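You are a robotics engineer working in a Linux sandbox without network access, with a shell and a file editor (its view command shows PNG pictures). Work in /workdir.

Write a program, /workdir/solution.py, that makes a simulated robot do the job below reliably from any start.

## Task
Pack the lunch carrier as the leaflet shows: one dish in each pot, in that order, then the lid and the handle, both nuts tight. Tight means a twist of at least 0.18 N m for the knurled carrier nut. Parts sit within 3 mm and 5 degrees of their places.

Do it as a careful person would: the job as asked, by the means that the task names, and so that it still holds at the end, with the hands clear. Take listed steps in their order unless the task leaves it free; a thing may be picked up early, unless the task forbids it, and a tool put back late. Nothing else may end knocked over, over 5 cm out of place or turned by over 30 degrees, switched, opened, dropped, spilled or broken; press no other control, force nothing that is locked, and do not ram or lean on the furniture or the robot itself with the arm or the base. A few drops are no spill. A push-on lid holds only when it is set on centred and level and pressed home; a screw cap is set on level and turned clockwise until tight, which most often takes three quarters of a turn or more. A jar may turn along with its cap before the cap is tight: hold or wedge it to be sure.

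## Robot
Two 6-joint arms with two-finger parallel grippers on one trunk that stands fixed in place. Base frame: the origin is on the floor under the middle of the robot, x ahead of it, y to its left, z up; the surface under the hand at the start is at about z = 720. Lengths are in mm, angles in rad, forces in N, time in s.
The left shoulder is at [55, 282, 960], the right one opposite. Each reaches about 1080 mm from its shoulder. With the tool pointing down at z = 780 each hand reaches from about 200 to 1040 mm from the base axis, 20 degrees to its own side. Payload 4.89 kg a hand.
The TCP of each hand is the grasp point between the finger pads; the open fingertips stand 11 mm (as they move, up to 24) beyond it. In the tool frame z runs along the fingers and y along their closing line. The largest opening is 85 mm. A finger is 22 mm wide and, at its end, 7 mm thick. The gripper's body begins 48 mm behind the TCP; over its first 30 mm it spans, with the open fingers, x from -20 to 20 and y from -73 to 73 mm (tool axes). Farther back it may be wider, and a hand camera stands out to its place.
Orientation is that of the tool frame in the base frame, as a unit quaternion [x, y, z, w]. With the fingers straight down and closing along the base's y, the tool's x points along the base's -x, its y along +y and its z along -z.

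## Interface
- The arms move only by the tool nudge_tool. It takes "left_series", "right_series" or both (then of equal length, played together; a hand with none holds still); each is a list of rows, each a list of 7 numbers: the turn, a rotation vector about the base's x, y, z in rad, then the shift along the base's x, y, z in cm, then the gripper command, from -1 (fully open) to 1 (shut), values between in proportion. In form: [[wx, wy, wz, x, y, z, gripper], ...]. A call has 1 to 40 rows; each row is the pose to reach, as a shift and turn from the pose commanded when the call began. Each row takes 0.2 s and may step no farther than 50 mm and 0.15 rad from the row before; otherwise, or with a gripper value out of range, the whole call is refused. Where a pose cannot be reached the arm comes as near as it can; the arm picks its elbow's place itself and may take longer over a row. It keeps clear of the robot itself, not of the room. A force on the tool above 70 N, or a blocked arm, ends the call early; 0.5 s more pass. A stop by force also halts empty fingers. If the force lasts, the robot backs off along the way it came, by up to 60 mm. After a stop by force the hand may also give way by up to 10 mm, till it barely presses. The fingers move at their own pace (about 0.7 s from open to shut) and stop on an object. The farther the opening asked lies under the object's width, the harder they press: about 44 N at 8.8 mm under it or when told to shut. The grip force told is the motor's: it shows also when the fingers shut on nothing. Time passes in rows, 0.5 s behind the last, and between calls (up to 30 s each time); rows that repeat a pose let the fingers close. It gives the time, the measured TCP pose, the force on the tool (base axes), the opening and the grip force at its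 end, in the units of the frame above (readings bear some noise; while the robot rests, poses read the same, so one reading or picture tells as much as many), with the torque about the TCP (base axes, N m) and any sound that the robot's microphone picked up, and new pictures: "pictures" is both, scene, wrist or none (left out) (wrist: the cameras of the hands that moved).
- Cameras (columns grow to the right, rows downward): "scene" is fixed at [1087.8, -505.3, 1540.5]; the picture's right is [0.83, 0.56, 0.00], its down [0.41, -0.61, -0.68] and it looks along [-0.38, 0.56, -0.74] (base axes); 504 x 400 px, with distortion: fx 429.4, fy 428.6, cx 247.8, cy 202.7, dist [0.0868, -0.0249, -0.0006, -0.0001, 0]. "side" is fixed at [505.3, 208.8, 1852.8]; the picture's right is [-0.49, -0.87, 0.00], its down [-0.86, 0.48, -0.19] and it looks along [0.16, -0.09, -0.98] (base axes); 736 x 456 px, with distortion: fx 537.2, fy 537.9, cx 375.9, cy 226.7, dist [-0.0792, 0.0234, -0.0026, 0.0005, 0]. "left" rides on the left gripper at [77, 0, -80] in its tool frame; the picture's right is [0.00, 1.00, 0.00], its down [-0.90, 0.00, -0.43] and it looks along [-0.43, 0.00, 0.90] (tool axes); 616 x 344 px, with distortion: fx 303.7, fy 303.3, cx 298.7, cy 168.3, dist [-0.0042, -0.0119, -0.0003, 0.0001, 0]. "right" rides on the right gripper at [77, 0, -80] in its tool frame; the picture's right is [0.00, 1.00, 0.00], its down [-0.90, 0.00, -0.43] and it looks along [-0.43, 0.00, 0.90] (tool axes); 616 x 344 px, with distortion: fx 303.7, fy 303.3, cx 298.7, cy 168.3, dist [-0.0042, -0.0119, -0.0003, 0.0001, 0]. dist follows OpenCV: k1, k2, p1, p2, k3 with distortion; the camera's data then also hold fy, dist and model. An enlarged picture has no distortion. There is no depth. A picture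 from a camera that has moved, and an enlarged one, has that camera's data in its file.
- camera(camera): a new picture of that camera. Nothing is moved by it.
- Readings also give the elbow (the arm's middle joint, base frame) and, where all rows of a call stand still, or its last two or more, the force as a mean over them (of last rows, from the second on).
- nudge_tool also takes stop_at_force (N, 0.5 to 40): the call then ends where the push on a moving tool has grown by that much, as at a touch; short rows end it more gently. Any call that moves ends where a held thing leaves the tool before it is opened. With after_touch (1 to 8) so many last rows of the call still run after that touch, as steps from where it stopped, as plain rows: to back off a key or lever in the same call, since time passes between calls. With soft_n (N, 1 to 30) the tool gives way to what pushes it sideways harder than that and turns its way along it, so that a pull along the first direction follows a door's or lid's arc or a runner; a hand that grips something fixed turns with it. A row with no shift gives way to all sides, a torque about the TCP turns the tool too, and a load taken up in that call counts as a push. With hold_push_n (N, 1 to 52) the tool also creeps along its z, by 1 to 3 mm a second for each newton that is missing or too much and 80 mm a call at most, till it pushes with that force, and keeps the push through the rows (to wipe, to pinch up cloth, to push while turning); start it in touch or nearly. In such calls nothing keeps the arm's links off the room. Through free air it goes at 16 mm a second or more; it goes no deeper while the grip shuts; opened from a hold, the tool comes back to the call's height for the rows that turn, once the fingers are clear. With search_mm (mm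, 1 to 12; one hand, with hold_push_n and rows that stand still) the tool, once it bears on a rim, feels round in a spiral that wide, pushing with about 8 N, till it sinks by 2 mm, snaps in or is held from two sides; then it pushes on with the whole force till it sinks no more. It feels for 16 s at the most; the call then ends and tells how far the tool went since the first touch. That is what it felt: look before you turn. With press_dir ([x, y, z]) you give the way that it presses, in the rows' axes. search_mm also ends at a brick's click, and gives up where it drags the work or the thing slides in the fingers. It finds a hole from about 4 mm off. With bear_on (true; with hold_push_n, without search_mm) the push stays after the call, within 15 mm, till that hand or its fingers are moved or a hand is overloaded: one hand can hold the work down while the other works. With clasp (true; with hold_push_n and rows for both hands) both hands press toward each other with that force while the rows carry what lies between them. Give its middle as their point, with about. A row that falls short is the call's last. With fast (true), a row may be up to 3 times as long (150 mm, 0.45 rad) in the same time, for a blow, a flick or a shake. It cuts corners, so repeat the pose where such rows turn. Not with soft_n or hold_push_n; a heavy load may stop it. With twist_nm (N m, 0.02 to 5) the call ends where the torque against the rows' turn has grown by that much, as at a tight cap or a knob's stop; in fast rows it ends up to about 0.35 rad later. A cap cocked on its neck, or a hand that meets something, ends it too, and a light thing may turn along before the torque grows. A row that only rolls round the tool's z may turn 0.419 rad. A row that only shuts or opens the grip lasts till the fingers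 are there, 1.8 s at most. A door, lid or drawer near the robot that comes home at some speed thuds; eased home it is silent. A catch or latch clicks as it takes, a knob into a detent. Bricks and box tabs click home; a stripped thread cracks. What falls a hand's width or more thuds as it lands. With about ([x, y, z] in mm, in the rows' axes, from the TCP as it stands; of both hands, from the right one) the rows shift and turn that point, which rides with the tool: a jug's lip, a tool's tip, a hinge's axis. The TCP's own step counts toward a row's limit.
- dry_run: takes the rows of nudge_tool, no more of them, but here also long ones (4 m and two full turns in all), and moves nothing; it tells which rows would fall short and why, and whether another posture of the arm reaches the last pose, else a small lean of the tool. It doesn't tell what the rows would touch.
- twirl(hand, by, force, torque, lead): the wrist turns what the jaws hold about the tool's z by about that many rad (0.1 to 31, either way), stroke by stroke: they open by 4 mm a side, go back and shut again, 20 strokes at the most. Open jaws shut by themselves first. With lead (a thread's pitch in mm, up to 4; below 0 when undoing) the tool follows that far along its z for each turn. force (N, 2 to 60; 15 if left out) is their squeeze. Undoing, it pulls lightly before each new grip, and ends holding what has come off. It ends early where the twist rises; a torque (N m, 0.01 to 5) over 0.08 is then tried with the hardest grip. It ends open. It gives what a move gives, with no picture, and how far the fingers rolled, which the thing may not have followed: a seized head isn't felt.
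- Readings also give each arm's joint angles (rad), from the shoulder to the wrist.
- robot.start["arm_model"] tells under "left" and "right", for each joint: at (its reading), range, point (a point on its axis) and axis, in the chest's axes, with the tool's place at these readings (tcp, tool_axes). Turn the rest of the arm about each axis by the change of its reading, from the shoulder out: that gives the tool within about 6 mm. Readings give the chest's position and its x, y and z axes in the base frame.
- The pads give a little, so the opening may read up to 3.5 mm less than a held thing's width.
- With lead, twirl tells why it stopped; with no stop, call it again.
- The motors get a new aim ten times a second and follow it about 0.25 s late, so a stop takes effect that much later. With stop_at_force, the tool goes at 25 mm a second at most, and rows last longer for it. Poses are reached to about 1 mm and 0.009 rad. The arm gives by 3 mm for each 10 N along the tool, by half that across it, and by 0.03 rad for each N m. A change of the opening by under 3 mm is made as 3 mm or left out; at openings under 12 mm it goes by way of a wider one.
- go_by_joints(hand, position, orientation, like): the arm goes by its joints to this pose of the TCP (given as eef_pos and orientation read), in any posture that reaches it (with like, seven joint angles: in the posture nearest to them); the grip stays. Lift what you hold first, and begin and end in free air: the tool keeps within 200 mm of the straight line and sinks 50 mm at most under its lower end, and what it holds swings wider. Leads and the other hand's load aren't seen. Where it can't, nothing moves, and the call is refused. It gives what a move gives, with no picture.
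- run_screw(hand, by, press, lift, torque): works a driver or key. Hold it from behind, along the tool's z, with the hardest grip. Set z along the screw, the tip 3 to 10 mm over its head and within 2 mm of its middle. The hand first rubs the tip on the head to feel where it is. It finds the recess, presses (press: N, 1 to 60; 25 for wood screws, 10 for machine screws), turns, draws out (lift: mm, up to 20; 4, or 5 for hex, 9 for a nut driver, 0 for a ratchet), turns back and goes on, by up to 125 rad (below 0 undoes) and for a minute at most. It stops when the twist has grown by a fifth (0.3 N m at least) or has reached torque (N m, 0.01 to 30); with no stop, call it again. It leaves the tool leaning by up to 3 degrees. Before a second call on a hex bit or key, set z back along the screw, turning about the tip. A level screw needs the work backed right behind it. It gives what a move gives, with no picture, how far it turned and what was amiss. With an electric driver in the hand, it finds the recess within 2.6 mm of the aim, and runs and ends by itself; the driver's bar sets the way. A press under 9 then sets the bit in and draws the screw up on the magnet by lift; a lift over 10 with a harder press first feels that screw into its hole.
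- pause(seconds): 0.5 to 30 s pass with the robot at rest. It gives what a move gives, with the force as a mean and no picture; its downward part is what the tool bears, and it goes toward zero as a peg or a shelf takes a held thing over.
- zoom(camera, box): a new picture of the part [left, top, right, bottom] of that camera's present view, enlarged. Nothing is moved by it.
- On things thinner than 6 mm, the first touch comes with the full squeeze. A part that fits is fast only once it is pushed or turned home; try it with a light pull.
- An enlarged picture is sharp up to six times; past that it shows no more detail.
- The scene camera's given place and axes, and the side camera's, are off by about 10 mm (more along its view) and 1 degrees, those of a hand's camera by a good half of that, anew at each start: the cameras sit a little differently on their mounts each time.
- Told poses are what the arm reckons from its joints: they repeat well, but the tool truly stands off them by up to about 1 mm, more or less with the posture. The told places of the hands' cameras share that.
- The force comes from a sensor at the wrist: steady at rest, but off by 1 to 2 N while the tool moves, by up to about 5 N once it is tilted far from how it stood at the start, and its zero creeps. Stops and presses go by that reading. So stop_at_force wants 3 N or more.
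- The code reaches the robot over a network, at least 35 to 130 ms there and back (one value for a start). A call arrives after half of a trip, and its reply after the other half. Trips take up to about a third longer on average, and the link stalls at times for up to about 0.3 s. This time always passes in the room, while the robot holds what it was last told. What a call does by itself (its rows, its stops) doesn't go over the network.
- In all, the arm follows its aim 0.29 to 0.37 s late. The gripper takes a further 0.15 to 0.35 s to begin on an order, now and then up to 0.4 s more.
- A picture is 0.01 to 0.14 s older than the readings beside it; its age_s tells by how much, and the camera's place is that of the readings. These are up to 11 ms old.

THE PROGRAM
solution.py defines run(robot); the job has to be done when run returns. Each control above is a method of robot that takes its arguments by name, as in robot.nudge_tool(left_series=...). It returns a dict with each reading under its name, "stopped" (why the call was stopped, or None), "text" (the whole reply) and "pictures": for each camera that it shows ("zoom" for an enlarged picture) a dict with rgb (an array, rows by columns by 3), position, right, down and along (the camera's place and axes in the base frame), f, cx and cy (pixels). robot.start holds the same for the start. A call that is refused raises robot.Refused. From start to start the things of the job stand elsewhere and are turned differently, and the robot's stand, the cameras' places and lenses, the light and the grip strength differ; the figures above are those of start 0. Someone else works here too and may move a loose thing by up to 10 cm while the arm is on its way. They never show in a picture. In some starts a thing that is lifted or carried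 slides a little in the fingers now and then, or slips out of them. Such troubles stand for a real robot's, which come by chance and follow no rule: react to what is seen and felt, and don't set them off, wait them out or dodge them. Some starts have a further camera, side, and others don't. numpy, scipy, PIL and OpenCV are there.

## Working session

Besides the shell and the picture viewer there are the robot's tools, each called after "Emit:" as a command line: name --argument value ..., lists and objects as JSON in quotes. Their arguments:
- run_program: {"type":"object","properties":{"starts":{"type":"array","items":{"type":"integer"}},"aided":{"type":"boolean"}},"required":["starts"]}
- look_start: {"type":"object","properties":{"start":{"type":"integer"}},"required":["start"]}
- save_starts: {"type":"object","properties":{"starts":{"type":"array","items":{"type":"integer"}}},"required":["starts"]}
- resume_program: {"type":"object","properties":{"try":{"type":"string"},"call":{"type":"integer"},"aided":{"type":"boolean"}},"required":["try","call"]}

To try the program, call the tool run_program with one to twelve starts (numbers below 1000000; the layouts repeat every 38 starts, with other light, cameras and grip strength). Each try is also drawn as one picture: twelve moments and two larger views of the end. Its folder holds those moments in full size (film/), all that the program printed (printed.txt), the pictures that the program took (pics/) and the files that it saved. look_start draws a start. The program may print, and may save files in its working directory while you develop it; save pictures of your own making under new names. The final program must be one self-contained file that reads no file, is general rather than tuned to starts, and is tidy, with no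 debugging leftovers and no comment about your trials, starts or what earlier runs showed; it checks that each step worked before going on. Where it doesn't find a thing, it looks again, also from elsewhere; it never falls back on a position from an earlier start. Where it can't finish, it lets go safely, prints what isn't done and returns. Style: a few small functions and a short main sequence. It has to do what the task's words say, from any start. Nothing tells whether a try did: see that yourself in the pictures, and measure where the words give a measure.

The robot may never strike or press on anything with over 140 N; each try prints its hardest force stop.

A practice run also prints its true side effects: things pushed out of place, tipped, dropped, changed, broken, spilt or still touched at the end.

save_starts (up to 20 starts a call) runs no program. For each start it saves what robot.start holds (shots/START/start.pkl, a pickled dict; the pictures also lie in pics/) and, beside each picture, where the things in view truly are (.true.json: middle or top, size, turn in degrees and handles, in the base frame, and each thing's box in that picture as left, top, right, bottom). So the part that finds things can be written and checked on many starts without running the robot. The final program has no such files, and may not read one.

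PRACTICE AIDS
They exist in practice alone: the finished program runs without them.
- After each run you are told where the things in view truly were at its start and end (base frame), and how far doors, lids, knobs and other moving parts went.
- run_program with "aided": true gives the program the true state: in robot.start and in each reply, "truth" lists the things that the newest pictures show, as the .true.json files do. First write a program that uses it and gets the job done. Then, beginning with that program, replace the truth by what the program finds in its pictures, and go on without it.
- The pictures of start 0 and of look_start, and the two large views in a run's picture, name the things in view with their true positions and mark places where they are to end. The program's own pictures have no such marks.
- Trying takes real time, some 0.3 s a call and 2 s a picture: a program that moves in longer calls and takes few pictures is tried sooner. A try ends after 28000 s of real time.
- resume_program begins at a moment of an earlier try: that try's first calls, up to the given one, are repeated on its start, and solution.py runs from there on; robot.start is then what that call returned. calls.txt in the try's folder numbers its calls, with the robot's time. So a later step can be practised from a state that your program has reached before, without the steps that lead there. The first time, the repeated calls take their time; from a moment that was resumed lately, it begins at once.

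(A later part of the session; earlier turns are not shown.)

```bash
cd /workdir/runs; for d in 054_* 047_*; do echo "$d calls=$(wc -l < $d/calls.txt) last=$(tail -1 $d/calls.txt | cut -c1-60) pics=$(ls $d/pics | wc -l) $(stat -c %y $d/log.txt | cut -c1-19) $(stat -c %y $d/solution.py | cut -c1-19)"; done; cat /workdir/dev/wrap.py
```

```text
054_start304 calls=2701 last=2701 4819.0 s nudge_tool pics=502 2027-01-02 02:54:36 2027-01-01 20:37:07
054_start306 calls=937 last=937 1548.7 s nudge_tool pics=590 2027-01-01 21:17:01 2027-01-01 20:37:07
054_start316 calls=1161 last=1161 2035.6 s nudge_tool pics=402 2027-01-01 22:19:42 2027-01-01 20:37:02
054_start317 calls=1164 last=1164 2088.9 s nudge_tool pics=384 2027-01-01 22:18:34 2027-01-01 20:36:26
054_start319 calls=1375 last=1375 2420.3 s nudge_tool pics=538 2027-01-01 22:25:10 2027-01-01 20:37:34
054_start321 calls=1140 last=1140 2066.9 s nudge_tool pics=380 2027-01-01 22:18:53 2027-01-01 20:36:31
054_start323 calls=1343 last=1343 2303.1 s nudge_tool pics=462 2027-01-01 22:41:12 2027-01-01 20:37:07
054_start325 calls=1197 last=1197 2112.2 s nudge_tool pics=398 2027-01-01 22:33:21 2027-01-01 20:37:32
054_start330 calls=1300 last=1300 2379.5 s nudge_tool pics=446 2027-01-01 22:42:39 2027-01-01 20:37:37
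054_start333 calls=690 last=690 1243.6 s nudge_tool pics=470 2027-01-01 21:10:23 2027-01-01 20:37:38
054_start338 calls=1296 last=1296 2242.8 s nudge_tool pics=434 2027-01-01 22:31:13 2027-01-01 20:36:31
054_start341 calls=1111 last=1111 2040.2 s nudge_tool pics=362 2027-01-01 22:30:38 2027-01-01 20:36:31
047_start276 calls=1166 last=1166 2110.2 s nudge_tool pics=394 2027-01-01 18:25:46 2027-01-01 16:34:13
047_start278 calls=1287 last=1287 2374.9 s nudge_tool pics=468 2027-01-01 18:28:48 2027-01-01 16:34:46
047_start279 calls=500 last=500 854.2 s nudge_tool pics=326 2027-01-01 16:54:29 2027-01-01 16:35:05
047_start280 calls=1095 last=1095 2078.8 s nudge_tool pics=362 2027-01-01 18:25:17 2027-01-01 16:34:18
047_start288 calls=1156 last=1156 2098.3 s nudge_tool pics=380 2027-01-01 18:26:34 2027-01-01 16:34:17
047_start289 calls=1189 last=1189 2070.2 s nudge_tool pics=428 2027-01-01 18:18:16 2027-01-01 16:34:45
047_start290 calls=1237 last=1237 2140.1 s nudge_tool pics=442 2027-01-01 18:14:22 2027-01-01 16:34:38
047_start292 calls=1274 last=1274 2208.8 s nudge_tool pics=466 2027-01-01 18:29:28 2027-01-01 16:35:11
047_start293 calls=1194 last=1194 2100.2 s nudge_tool pics=420 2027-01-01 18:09:32 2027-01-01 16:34:41
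047_start294 calls=1179 last=1179 2178.6 s nudge_tool pics=424 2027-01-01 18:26:31 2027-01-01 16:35:13
047_start295 calls=1455 last=1455 2548.2 s nudge_tool pics=562 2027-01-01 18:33:55 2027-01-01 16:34:17
047_start300 calls=1278 last=1278 2214.5 s nudge_tool pics=452 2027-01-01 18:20:54 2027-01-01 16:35:15


# ================= development wrapper =================
import pickle as _pickle, time as _time, sys as _sys
np.set_printoptions(precision=2, suppress=True, linewidth=200)
_S = dict(clock=0, calls=0, pics=0, truth=[], log=[], table=None)
_F = open('log.txt', 'w'); _print = print
def _log(*a): _print('[%4d %5.0f p%d]' % (_S['calls'], _S['clock'], _S['pics']), *a, file=_F); _F.flush()
def print(*a):
    _log('>>>', *a); _print('[%d]' % _S['calls'], *a); e = _sys.exc_info()[1]
    if e is not None and not isinstance(e, (Trouble, GiveUp)):
        import traceback; _print(traceback.format_exc())
class _Spy:
    def __init__(s, r): s._r = r; s.start = r.start; s.Refused = r.Refused
    def __getattr__(s, n):
        def call(**kw):
            r = getattr(s._r, n)(**kw); _S['calls'] += 1; _S['clock'] = r.get('clock', _S['clock']); _S['last'] = r
            if r.get('pictures'): _S['pics'] += 1; _S['truth'] = r.get('truth', [])
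            extra = [l for l in r['text'].split('\n') if l and not l.startswith(('left_', 'right_', 'chest', 'clock', 'left j', 'right j', 'stopped'))] if n == 'nudge_tool' else []
            if r.get('stopped') or extra:
                side = 'left' if 'left_series' in kw else 'right'
                _log('   stop', side, (r.get('stopped') or '')[:60], r[side + '_eef_pos'], r[side + '_wrist_force'], r[side + '_grip_width'], str(extra)[:150])
            return r
        return call
def _err(kind, T):
    c = apply(T, kind.middle); ts = [t for t in _S['truth'] if t['name'].endswith(kind.name)]
    s = '%s yaw %.1f tilt %.1f' % (T[:3, 3].round(1), math.degrees(math.atan2(T[1, 0], T[0, 0])), math.degrees(tilt(T)))
    if not ts: return s
    t = min(ts, key=lambda t: norm(c - t['centre']))
    return s + ' ERR %s yaw %.1f tilt %.1f' % ((c - t['centre']).round(1), (math.degrees(math.atan2(T[1, 0], T[0, 0])) - t['yaw'] + 90) % 180 - 90 if kind.eared else 0, math.degrees(tilt(T)) - t['tilt'])
_View = View.__init__
def _vi(s, picture, hand):
    _View(s, picture, hand); s.n = _S['calls']
    _S.setdefault('pix', {})[s.n] = dict(picture, rgb=cv2.imencode('.png', picture['rgb'])[1], side=hand.side, T=hand.T, width=hand.width)
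View.__init__ = _vi
def _keep(tag, kind, views, T0, T, score):
    _S['log'].append(dict(tag=tag, kind=kind.name, views=[(v.n, v.hand.mount, v.hidden_by) for v in views], T0=T0, T=T, score=score, truth=_S['truth']))
_recognise = recognise
def recognise(kind, views, guess, *a):
    t0 = _time.process_time(); T, score = _recognise(kind, views, guess, *a); _keep('rec', kind, views, guess, T, score)
    _log(' see', kind.name, views[0].hand.side, 'match %.2f' % score, _err(kind, T), '%.1fs' % (_time.process_time() - t0)); return T, score
_cal = Hand.calibrate
def _calibrate(s, kind, foot):
    ok = _cal(s, kind, foot); _log('calibrate', s.side, kind.name, foot, ok, s.mount[:3, 3], np.degrees(rotvec(s.mount))); return ok
Hand.calibrate = _calibrate
_pinch = pinch
def pinch(hand, part, at):
    n = _S['calls']; _S['mf'] = []
    try: _pinch(hand, part, at)
    finally: _log('   pinch', part.kind.name, 'opening %.1f' % hand.opening, 'width', hand.width, 'forces', np.round(_S['mf'], 2), 'short %.1f' % (distance(hand.T, at) - 12), 'calls', _S['calls'] - n)
_mean_force = Hand.mean_force
def _mf(s):
    f = _mean_force(s); _S.setdefault('mf', []).append(f); return f
Hand.mean_force = _mf
_plausible = plausible
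def plausible(kind, views, T):
    ok = _plausible(kind, views, T)
    if not ok: _log('   implausible', kind.name)
    return ok
_plan = plan
def plan(table, part, goals, *a):
    t0 = _time.process_time(); c = _plan(table, part, goals, *a)
    _log('PLAN', part.kind.name, len(goals), c and (c[0].side, attitude(c[2] @ c[1]), attitude(c[3] @ c[1])), '%.1fs' % (_time.process_time() - t0)); return c
_match = match
def match(kind, views, T, *a):
    q = _match(kind, views, T, *a); who = _sys._getframe(1).f_code.co_name
    if who in ('held_pose', 'fit_carrier', 'calibrate', 'measure'):
        _keep(who, kind, views, T, T, q); _S.setdefault('q', []).append('%s %.2f' % (kind.name, q))
        if who in ('measure',): _log('  ', who, kind.name, '%.2f' % q, _err(kind, T))
    return q
_check_load = check_load
def check_load(table, hand, part):
    a, b = part.local, table.frame.T; _S['q'] = []
    try: _check_load(table, hand, part)
    finally: _log('   load', _S['q'][-2:], 'w', hand.width, hand.force, 'd', (part.local - a)[:3, 3], np.degrees(rotvec(inv(a) @ part.local)), 'frame d', (table.frame.T - b)[:2, 3], '|', _err(part.kind, part.T).split('ERR')[-1], '|', _err(FRAME, table.frame.T).split('ERR')[-1])
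_release = release
def release(hand, onto=None):
    part = hand.load; _log('   release', part.kind.name, (inv(onto.T) @ part.T)[:3, 3] if onto else part.T[:3, 3], 'gf', _S['last'].get(hand.side + '_grip_force')); _release(hand, onto)
def _state(table):
    idx = {id(p): i for i, p in enumerate(table.parts)}
    return dict(parts=[(p.local, idx.get(id(p.on))) for p in table.parts], pots=[idx[id(p)] for p in table.pots], nuts=[idx[id(p)] for p in table.nuts],
                hands=[(h.mount, h.wood, h.opening) for h in table.hands], flat=table.flat_places)
_pack = pack
def pack(table, part, seat):
    if part.on is table.frame and _RESUME: part.seat = seat; return
    _S.setdefault('states', {})[_S['calls']] = _state(table); _log('PACK', part.kind.name); _pack(table, part, seat); _S['states'][_S['calls']] = _state(table)
_tighten = Turner.tighten; _twist = Turner.twist
def _tw(s, a):
    m = _twist(s, a); _S['tw'].append(m); return m
def _ti(s):
    _S['tw'] = []
    try: _tighten(s)
    finally: _log('tighten', s.hand.side, 'strokes', getattr(s, 'n', 0), ' '.join('%.2f' % (m - _S['tw'][0]) for m in _S['tw'][1:]), s.tight)
    if s.tight: print('tight', s.hand.side, getattr(s, 'n', 0), '%.2f' % (max(_S['tw']) - _S['tw'][0]))
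    s.n = getattr(s, 'n', 0) + (len(_S['tw']) - 1) / 25
_down = Turner.run_down
def _rd(s): _down(s); s.n = getattr(s, 'n', 0) + 1
Turner.twist, Turner.tighten, Turner.run_down = _tw, _ti, _rd
_measure = Table.measure
def _me(s, part, views):
    T, q = _measure(s, part, views)
    if s.mark(part) is not part: _log('   carrier %.2f' % q, _err(FRAME, T))
    return T, q
Table.measure = _me
_turn_nuts = turn_nuts
def turn_nuts(table):
    _S.setdefault('states', {})[_S['calls']] = _state(table); _log('TURN'); _turn_nuts(table)
_fasten = fasten
def fasten(table):
    _S.setdefault('states', {})[_S['calls']] = _state(table); _log('FASTEN'); _fasten(table); _log('nuts', [n.local[:3, 3] for n in table.nuts])
_stock = Table.take_stock
def _take_stock(table):
    _S['table'] = table
    if not _RESUME: return _stock(table)
    st = _pickle.loads(_RESUME)
    for p, (local, on) in zip(table.parts, st['parts']): p.local, p.on = (None if local is None else np.array(local)), None if on is None else table.parts[on]
    table.pots, table.nuts = [table.parts[i] for i in st['pots']], [table.parts[i] for i in st['nuts']]
    for h, (m, w, o) in zip(table.hands, st['hands']): h.mount, h.wood, h.opening = np.array(m), np.array(w), o
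    feet = table.flat_places = [np.array(T) if np.ndim(T) == 1 else np.array(T)[:3, 3] for T in st['flat']]
    if len(feet) < 10: table.flat_places = feet + [place for ends in combinations(feet, 2) for place in np.linspace(*ends, 7)[1:-1]]
Table.take_stock = _take_stock
_run = run
def run(robot):
    if _RESUME:
        for k, v in _pickle.loads(_START).items(): robot.start.setdefault(k, v)
        if 'left' not in (robot.start.get('pictures') or {}) or 'right' not in robot.start['pictures']:
            robot.start['pictures'] = {s: robot.camera(camera=s)['pictures'][s] for s in ('left', 'right')}
    try: _run(_Spy(robot))
    finally:
        print('END %.0f s' % _S['clock']); _pickle.dump({k: _S.get(k) for k in ('log', 'states')}, open('log.pkl', 'wb')); _it = list(_S.get('pix', {}).items())
        for _i in range(0, len(_it), 80): _pickle.dump(dict(_it[_i:_i + 80]), open('pix%d.pkl' % _i, 'wb'))
```

```bash
cd /workdir/runs; grep -n "TURN\|twist\|TIGHT\|tighten" 054_start304/log.txt | head -60 | cut -c1-260; tail -20 054_start304/log.txt | cut -c1-300
```

```text
262:[ 868  1434 p219] TURN
269:[1239  2192 p227] tighten left strokes 39 0.11 0.11 0.08 0.10 0.11 0.09 0.17 0.10 0.10 0.12 0.13 0.11 0.13 0.12 0.12 0.17 0.13 0.10 0.11 0.10 0.12 0.12 0.14 0.12 0.14 False
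270:[1269  2244 p227] tighten right strokes 39 0.01 0.08 0.06 0.10 0.08 0.09 0.09 0.06 0.10 0.09 0.10 0.13 0.10 0.14 0.08 0.11 0.11 0.10 0.15 0.11 0.13 0.16 0.11 0.08 0.19 False
271:[1299  2298 p227] tighten left strokes 40.0 0.12 0.16 0.14 0.14 0.14 0.10 0.14 0.13 0.12 0.17 0.21 0.12 0.15 0.14 0.16 0.19 0.14 0.15 0.13 0.12 0.15 0.13 0.20 0.17 0.21 False
272:[1329  2352 p227] tighten right strokes 40.0 0.16 0.16 0.16 0.16 0.15 0.14 0.14 0.18 0.15 0.12 0.14 0.15 0.12 0.09 0.14 0.12 0.16 0.14 0.05 0.07 0.07 0.08 -0.02 0.04 0.13 False
273:[1359  2407 p227] tighten left strokes 41.0 0.11 0.08 -0.01 -0.02 -0.05 0.11 0.21 0.24 0.23 0.26 0.23 0.14 0.06 0.08 0.09 0.05 -0.01 -0.01 0.08 0.24 0.28 0.21 0.18 0.18 0.11 False
274:[1389  2461 p227] tighten right strokes 41.0 0.15 0.14 0.16 0.15 0.15 0.15 0.17 0.16 0.12 0.11 0.24 0.19 0.13 0.14 0.10 0.10 0.06 0.04 0.00 -0.01 0.05 0.11 0.29 0.29 0.24 False
275:[1419  2517 p227] tighten left strokes 42.0 0.13 0.12 0.06 0.01 0.03 0.15 0.23 0.31 0.27 0.23 0.19 0.18 0.20 0.16 0.14 0.04 0.07 0.06 0.11 0.22 0.31 0.27 0.23 0.24 0.15 False
276:[1449  2571 p227] tighten right strokes 42.0 0.14 0.13 0.12 0.07 0.07 0.00 -0.03 0.02 0.13 0.21 0.18 0.26 0.22 0.16 0.14 0.16 0.09 0.05 0.03 -0.05 0.04 0.16 0.22 0.24 0.20 False
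277:[1479  2625 p227] tighten left strokes 43.0 0.10 0.10 0.09 0.01 0.00 0.14 0.23 0.32 0.22 0.25 0.20 0.13 0.14 0.14 0.08 0.06 0.04 0.05 0.15 0.16 0.29 0.20 0.25 0.19 0.11 False
278:[1509  2681 p227] tighten right strokes 43.0 0.10 0.09 0.16 0.13 0.05 0.01 -0.02 0.00 0.17 0.26 0.31 0.27 0.21 0.20 0.16 0.17 0.07 0.03 0.00 -0.02 0.05 0.11 0.26 0.21 0.20 False
279:[1539  2737 p227] tighten left strokes 44.0 0.13 0.08 0.07 0.04 -0.03 0.03 0.19 0.27 0.31 0.23 0.22 0.12 0.17 0.11 0.06 0.01 0.05 0.02 0.09 0.23 0.33 0.29 0.22 0.14 0.17 False
280:[1569  2792 p227] tighten right strokes 44.0 0.18 0.08 0.14 0.07 0.07 0.06 -0.04 0.08 0.14 0.23 0.23 0.23 0.17 0.20 0.17 0.14 0.05 0.05 0.06 -0.02 0.07 0.22 0.29 0.24 0.21 False
281:[1599  2845 p227] tighten left strokes 45.0 0.10 0.07 0.03 0.02 0.02 0.14 0.22 0.30 0.24 0.25 0.19 0.15 0.14 0.08 0.07 0.09 -0.03 0.00 0.13 0.22 0.29 0.27 0.25 0.19 0.15 False
282:[1629  2899 p227] tighten right strokes 45.0 0.20 0.20 0.14 0.13 0.06 0.02 -0.03 0.05 0.15 0.20 0.22 0.25 0.17 0.16 0.09 0.11 0.07 0.01 0.03 -0.02 0.07 0.20 0.26 0.30 0.21 False
283:[1659  2952 p227] tighten left strokes 46.0 0.09 0.11 0.06 0.00 0.02 0.15 0.21 0.30 0.27 0.22 0.20 0.19 0.18 0.15 0.09 0.09 0.03 0.01 0.09 0.23 0.26 0.24 0.20 0.15 0.17 False
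284:[1689  3005 p227] tighten right strokes 46.0 0.17 0.11 0.16 0.08 0.08 -0.01 -0.01 0.04 0.14 0.18 0.25 0.18 0.20 0.11 0.16 0.14 0.08 0.05 0.03 -0.07 0.01 0.16 0.19 0.25 0.23 False
285:[1719  3058 p227] tighten left strokes 47.0 0.11 0.08 0.08 0.01 0.06 0.15 0.16 0.28 0.26 0.20 0.21 0.20 0.09 0.14 0.01 0.03 -0.03 0.06 0.09 0.15 0.27 0.18 0.20 0.16 0.20 False
286:[1749  3111 p227] tighten right strokes 47.0 0.22 0.12 0.07 0.09 0.04 0.04 -0.09 0.05 0.09 0.17 0.29 0.21 0.18 0.17 0.12 0.15 0.04 -0.01 0.05 0.01 -0.03 0.15 0.20 0.30 0.25 False
287:[1779  3167 p227] tighten left strokes 48.0 0.15 0.16 0.04 0.00 0.01 0.15 0.19 0.30 0.28 0.23 0.19 0.17 0.17 0.13 0.14 0.10 0.00 0.07 0.14 0.22 0.31 0.26 0.24 0.19 0.11 False
288:[1809  3221 p227] tighten right strokes 48.0 0.14 0.11 0.14 0.08 0.08 0.05 -0.06 0.04 0.18 0.27 0.18 0.22 0.19 0.16 0.09 0.05 0.02 0.03 0.02 -0.03 0.04 0.15 0.23 0.29 0.20 False
289:[1839  3277 p227] tighten left strokes 49.0 0.12 0.03 0.04 0.00 0.03 0.16 0.24 0.29 0.26 0.22 0.15 0.16 0.12 0.03 0.05 0.07 -0.01 0.01 0.16 0.17 0.25 0.27 0.16 0.17 0.10 False
290:[1869  3332 p227] tighten right strokes 49.0 0.16 0.17 0.16 0.12 0.08 0.06 0.04 -0.02 0.17 0.21 0.32 0.26 0.22 0.18 0.15 0.10 0.06 0.01 0.04 0.03 0.01 0.21 0.24 0.27 0.23 False
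291:[1899  3386 p227] tighten left strokes 50.0 0.08 0.05 0.10 0.02 -0.03 0.15 0.25 0.30 0.26 0.21 0.13 0.20 0.15 0.13 0.07 0.06 -0.01 0.01 0.09 0.16 0.28 0.22 0.22 0.14 0.14 False
292:[1929  3440 p227] tighten right strokes 50.0 0.18 0.13 0.17 0.06 0.08 -0.02 -0.04 0.10 0.09 0.21 0.29 0.18 0.18 0.13 0.20 0.12 0.13 0.08 0.11 0.02 0.07 0.13 0.26 0.34 0.25 False
293:[1959  3495 p227] tighten left strokes 51.0 0.14 0.11 0.07 0.01 0.05 0.14 0.30 0.28 0.22 0.18 0.21 0.19 0.12 0.03 0.11 0.04 -0.01 -0.01 0.11 0.20 0.29 0.25 0.23 0.20 0.10 False
294:[1989  3549 p227] tighten right strokes 51.0 0.13 0.12 0.17 0.04 0.01 0.00 -0.03 0.01 0.16 0.21 0.24 0.21 0.15 0.13 0.10 0.13 0.09 0.05 0.06 -0.06 0.05 0.12 0.28 0.17 0.25 False
295:[2019  3603 p227] tighten left strokes 52.0 0.10 0.11 0.08 0.04 0.04 0.14 0.23 0.28 0.31 0.27 0.23 0.21 0.19 0.13 0.10 0.01 0.05 -0.02 0.08 0.20 0.26 0.27 0.25 0.20 0.20 False
296:[2049  3656 p227] tighten right strokes 52.0 0.16 0.13 0.16 0.06 0.09 0.01 -0.04 0.06 0.17 0.22 0.23 0.25 0.21 0.13 0.08 0.13 0.07 0.03 0.02 -0.03 0.01 0.14 0.28 0.30 0.17 False
297:[2079  3712 p227] tighten left strokes 53.0 0.15 0.12 0.10 0.02 0.04 0.15 0.25 0.30 0.26 0.20 0.19 0.19 0.18 0.17 0.05 0.05 0.02 0.06 0.14 0.17 0.30 0.24 0.18 0.25 0.17 False
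298:[2109  3767 p227] tighten right strokes 53.0 0.17 0.11 0.09 0.05 0.09 0.06 -0.05 0.05 0.11 0.30 0.30 0.24 0.15 0.11 0.14 0.05 0.12 0.04 0.02 -0.03 0.04 0.15 0.28 0.29 0.23 False
299:[2139  3821 p227] tighten left strokes 54.0 0.14 0.07 0.01 0.02 0.07 0.16 0.18 0.32 0.22 0.25 0.21 0.16 0.13 0.07 0.10 0.03 0.00 0.05 0.14 0.15 0.26 0.25 0.22 0.14 0.16 False
300:[2169  3875 p227] tighten right strokes 54.0 0.15 0.11 0.10 0.07 0.04 0.11 0.04 0.05 0.13 0.26 0.27 0.31 0.16 0.16 0.14 0.08 0.08 0.05 0.00 -0.08 0.02 0.16 0.21 0.26 0.25 False
307:[2194  3923 p235] TURN
314:[2260  4029 p243] tighten left strokes 1 -0.07 -0.04 0.08 0.09 0.09 0.11 0.15 0.21 0.20 0.16 0.18 0.17 0.15 0.06 0.00 0.03 -0.04 -0.02 0.10 0.16 0.24 0.24 0.22 0.14 0.12 False
315:[2290  4081 p243] tighten right strokes 1 0.12 0.16 0.13 0.10 0.07 0.04 -0.06 0.05 0.14 0.26 0.18 0.20 0.20 0.21 0.11 0.16 0.08 -0.02 -0.02 -0.11 0.03 0.16 0.19 0.26 0.23 False
316:[2320  4134 p243] tighten left strokes 2.0 0.14 0.14 0.10 0.08 0.05 0.17 0.21 0.29 0.27 0.26 0.21 0.20 0.22 0.16 0.13 0.06 0.07 -0.02 0.11 0.24 0.32 0.31 0.23 0.15 0.20 False
317:[2350  4188 p243] tighten right strokes 2.0 0.12 0.17 0.09 0.10 0.05 -0.03 -0.05 0.05 0.13 0.17 0.20 0.19 0.13 0.13 0.10 0.07 0.05 0.07 -0.02 -0.09 -0.07 0.06 0.17 0.29 0.20 False
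318:[2380  4241 p243] tighten left strokes 3.0 0.10 0.07 0.07 0.04 0.03 0.15 0.16 0.28 0.22 0.26 0.19 0.21 0.04 0.11 0.09 0.07 0.00 0.02 0.11 0.22 0.31 0.25 0.19 0.16 0.15 False
319:[2410  4294 p243] tighten right strokes 3.0 0.14 0.07 0.14 0.11 0.08 0.03 -0.06 0.06 0.12 0.25 0.25 0.22 0.20 0.18 0.16 0.13 0.03 0.05 0.02 0.03 0.02 0.12 0.19 0.27 0.20 False
320:[2440  4348 p243] tighten left strokes 4.0 0.09 0.11 0.09 0.04 0.07 0.14 0.20 0.33 0.30 0.27 0.19 0.19 0.18 0.17 0.13 0.13 -0.02 0.01 0.15 0.23 0.29 0.26 0.24 0.20 0.15 False
321:[2470  4403 p243] tighten right strokes 4.0 0.19 0.11 0.16 0.06 0.05 0.01 -0.07 0.08 0.10 0.22 0.20 0.19 0.19 0.10 0.14 0.07 0.10 0.06 0.01 -0.04 0.05 -0.02 0.24 0.27 0.13 False
322:[2500  4456 p243] tighten left strokes 5.0 0.11 0.05 0.10 0.07 0.06 0.13 0.24 0.30 0.24 0.22 0.22 0.21 0.17 0.14 0.09 -0.02 0.04 0.02 0.12 0.20 0.22 0.23 0.21 0.15 0.16 False
323:[2530  4510 p243] tighten right strokes 5.0 0.10 0.17 0.17 0.10 0.08 -0.05 0.00 0.01 0.07 0.21 0.27 0.18 0.16 0.15 0.12 0.12 0.05 0.08 0.02 -0.06 0.00 0.11 0.26 0.28 0.24 False
324:[2560  4564 p243] tighten left strokes 6.0 0.10 0.07 0.08 0.06 0.03 0.17 0.22 0.33 0.27 0.20 0.23 0.19 0.12 0.13 0.05 0.02 0.01 0.05 0.10 0.22 0.24 0.27 0.25 0.18 0.18 False
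325:[2590  4619 p243] tighten right strokes 6.0 0.18 0.14 0.10 0.12 0.05 -0.02 -0.05 0.05 0.20 0.27 0.30 0.28 0.22 0.21 0.19 0.06 0.11 0.09 0.10 0.01 0.02 0.13 0.22 0.33 0.26 False
326:[2605  4646 p243] tighten left strokes 7.0 0.15 0.15 0.12 0.03 0.09 0.16 0.25 0.31 0.24 0.25 True
328:[2635  4701 p243] tighten right strokes 7.0 0.15 0.20 0.13 0.09 0.12 0.08 -0.07 0.01 0.06 0.25 0.31 0.26 0.17 0.19 0.17 0.11 0.12 0.03 0.05 -0.04 0.06 0.15 0.25 0.33 0.26 False
329:[2665  4755 p243] tighten right strokes 8.0 0.06 0.13 0.14 0.09 0.04 0.08 -0.04 0.00 0.13 0.18 0.24 0.24 0.24 0.18 0.10 0.07 0.08 0.04 0.02 -0.02 0.01 0.04 0.26 0.25 0.20 False
330:[2683  4788 p243] tighten right strokes 9.0 0.19 0.11 0.15 0.08 0.05 0.07 -0.03 -0.04 0.11 0.28 0.33 0.26 0.24 True
[2350  4188 p243] tighten right strokes 2.0 0.12 0.17 0.09 0.10 0.05 -0.03 -0.05 0.05 0.13 0.17 0.20 0.19 0.13 0.13 0.10 0.07 0.05 0.07 -0.02 -0.09 -0.07 0.06 0.17 0.29 0.20 False
[2380  4241 p243] tighten left strokes 3.0 0.10 0.07 0.07 0.04 0.03 0.15 0.16 0.28 0.22 0.26 0.19 0.21 0.04 0.11 0.09 0.07 0.00 0.02 0.11 0.22 0.31 0.25 0.19 0.16 0.15 False
[2410  4294 p243] tighten right strokes 3.0 0.14 0.07 0.14 0.11 0.08 0.03 -0.06 0.06 0.12 0.25 0.25 0.22 0.20 0.18 0.16 0.13 0.03 0.05 0.02 0.03 0.02 0.12 0.19 0.27 0.20 False
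[2440  4348 p243] tighten left strokes 4.0 0.09 0.11 0.09 0.04 0.07 0.14 0.20 0.33 0.30 0.27 0.19 0.19 0.18 0.17 0.13 0.13 -0.02 0.01 0.15 0.23 0.29 0.26 0.24 0.20 0.15 False
[2470  4403 p243] tighten right strokes 4.0 0.19 0.11 0.16 0.06 0.05 0.01 -0.07 0.08 0.10 0.22 0.20 0.19 0.19 0.10 0.14 0.07 0.10 0.06 0.01 -0.04 0.05 -0.02 0.24 0.27 0.13 False
[2500  4456 p243] tighten left strokes 5.0 0.11 0.05 0.10 0.07 0.06 0.13 0.24 0.30 0.24 0.22 0.22 0.21 0.17 0.14 0.09 -0.02 0.04 0.02 0.12 0.20 0.22 0.23 0.21 0.15 0.16 False
[2530  4510 p243] tighten right strokes 5.0 0.10 0.17 0.17 0.10 0.08 -0.05 0.00 0.01 0.07 0.21 0.27 0.18 0.16 0.15 0.12 0.12 0.05 0.08 0.02 -0.06 0.00 0.11 0.26 0.28 0.24 False
[2560  4564 p243] tighten left strokes 6.0 0.10 0.07 0.08 0.06 0.03 0.17 0.22 0.33 0.27 0.20 0.23 0.19 0.12 0.13 0.05 0.02 0.01 0.05 0.10 0.22 0.24 0.27 0.25 0.18 0.18 False
[2590  4619 p243] tighten right strokes 6.0 0.18 0.14 0.10 0.12 0.05 -0.02 -0.05 0.05 0.20 0.27 0.30 0.28 0.22 0.21 0.19 0.06 0.11 0.09 0.10 0.01 0.02 0.13 0.22 0.33 0.26 False
[2605  4646 p243] tighten left strokes 7.0 0.15 0.15 0.12 0.03 0.09 0.16 0.25 0.31 0.24 0.25 True
[2605  4646 p243] >>> tight left 7.0 0.31
[2635  4701 p243] tighten right strokes 7.0 0.15 0.20 0.13 0.09 0.12 0.08 -0.07 0.01 0.06 0.25 0.31 0.26 0.17 0.19 0.17 0.11 0.12 0.03 0.05 -0.04 0.06 0.15 0.25 0.33 0.26 False
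[2665  4755 p243] tighten right strokes 8.0 0.06 0.13 0.14 0.09 0.04 0.08 -0.04 0.00 0.13 0.18 0.24 0.24 0.24 0.18 0.10 0.07 0.08 0.04 0.02 -0.02 0.01 0.04 0.26 0.25 0.20 False
[2683  4788 p243] tighten right strokes 9.0 0.19 0.11 0.15 0.08 0.05 0.07 -0.03 -0.04 0.11 0.28 0.33 0.26 0.24 True
[2683  4788 p243] >>> tight right 9.0 0.33
[2689  4798 p245]    measure nut 0.68 [754.7 138.5 882. ] yaw -95.3 tilt 0.0
[2693  4802 p247]    measure nut 0.82 [739.7   2.7 882. ] yaw 84.7 tilt 0.0
[2693  4802 p247] nuts [array([ 67.04,  -0.84, 154.01]), array([-69.5 ,   1.45, 153.95])]
[2693  4802 p247] >>> The carrier is packed, and both nuts are tight.
[2701  4819 p247] >>> END 4819 s
```

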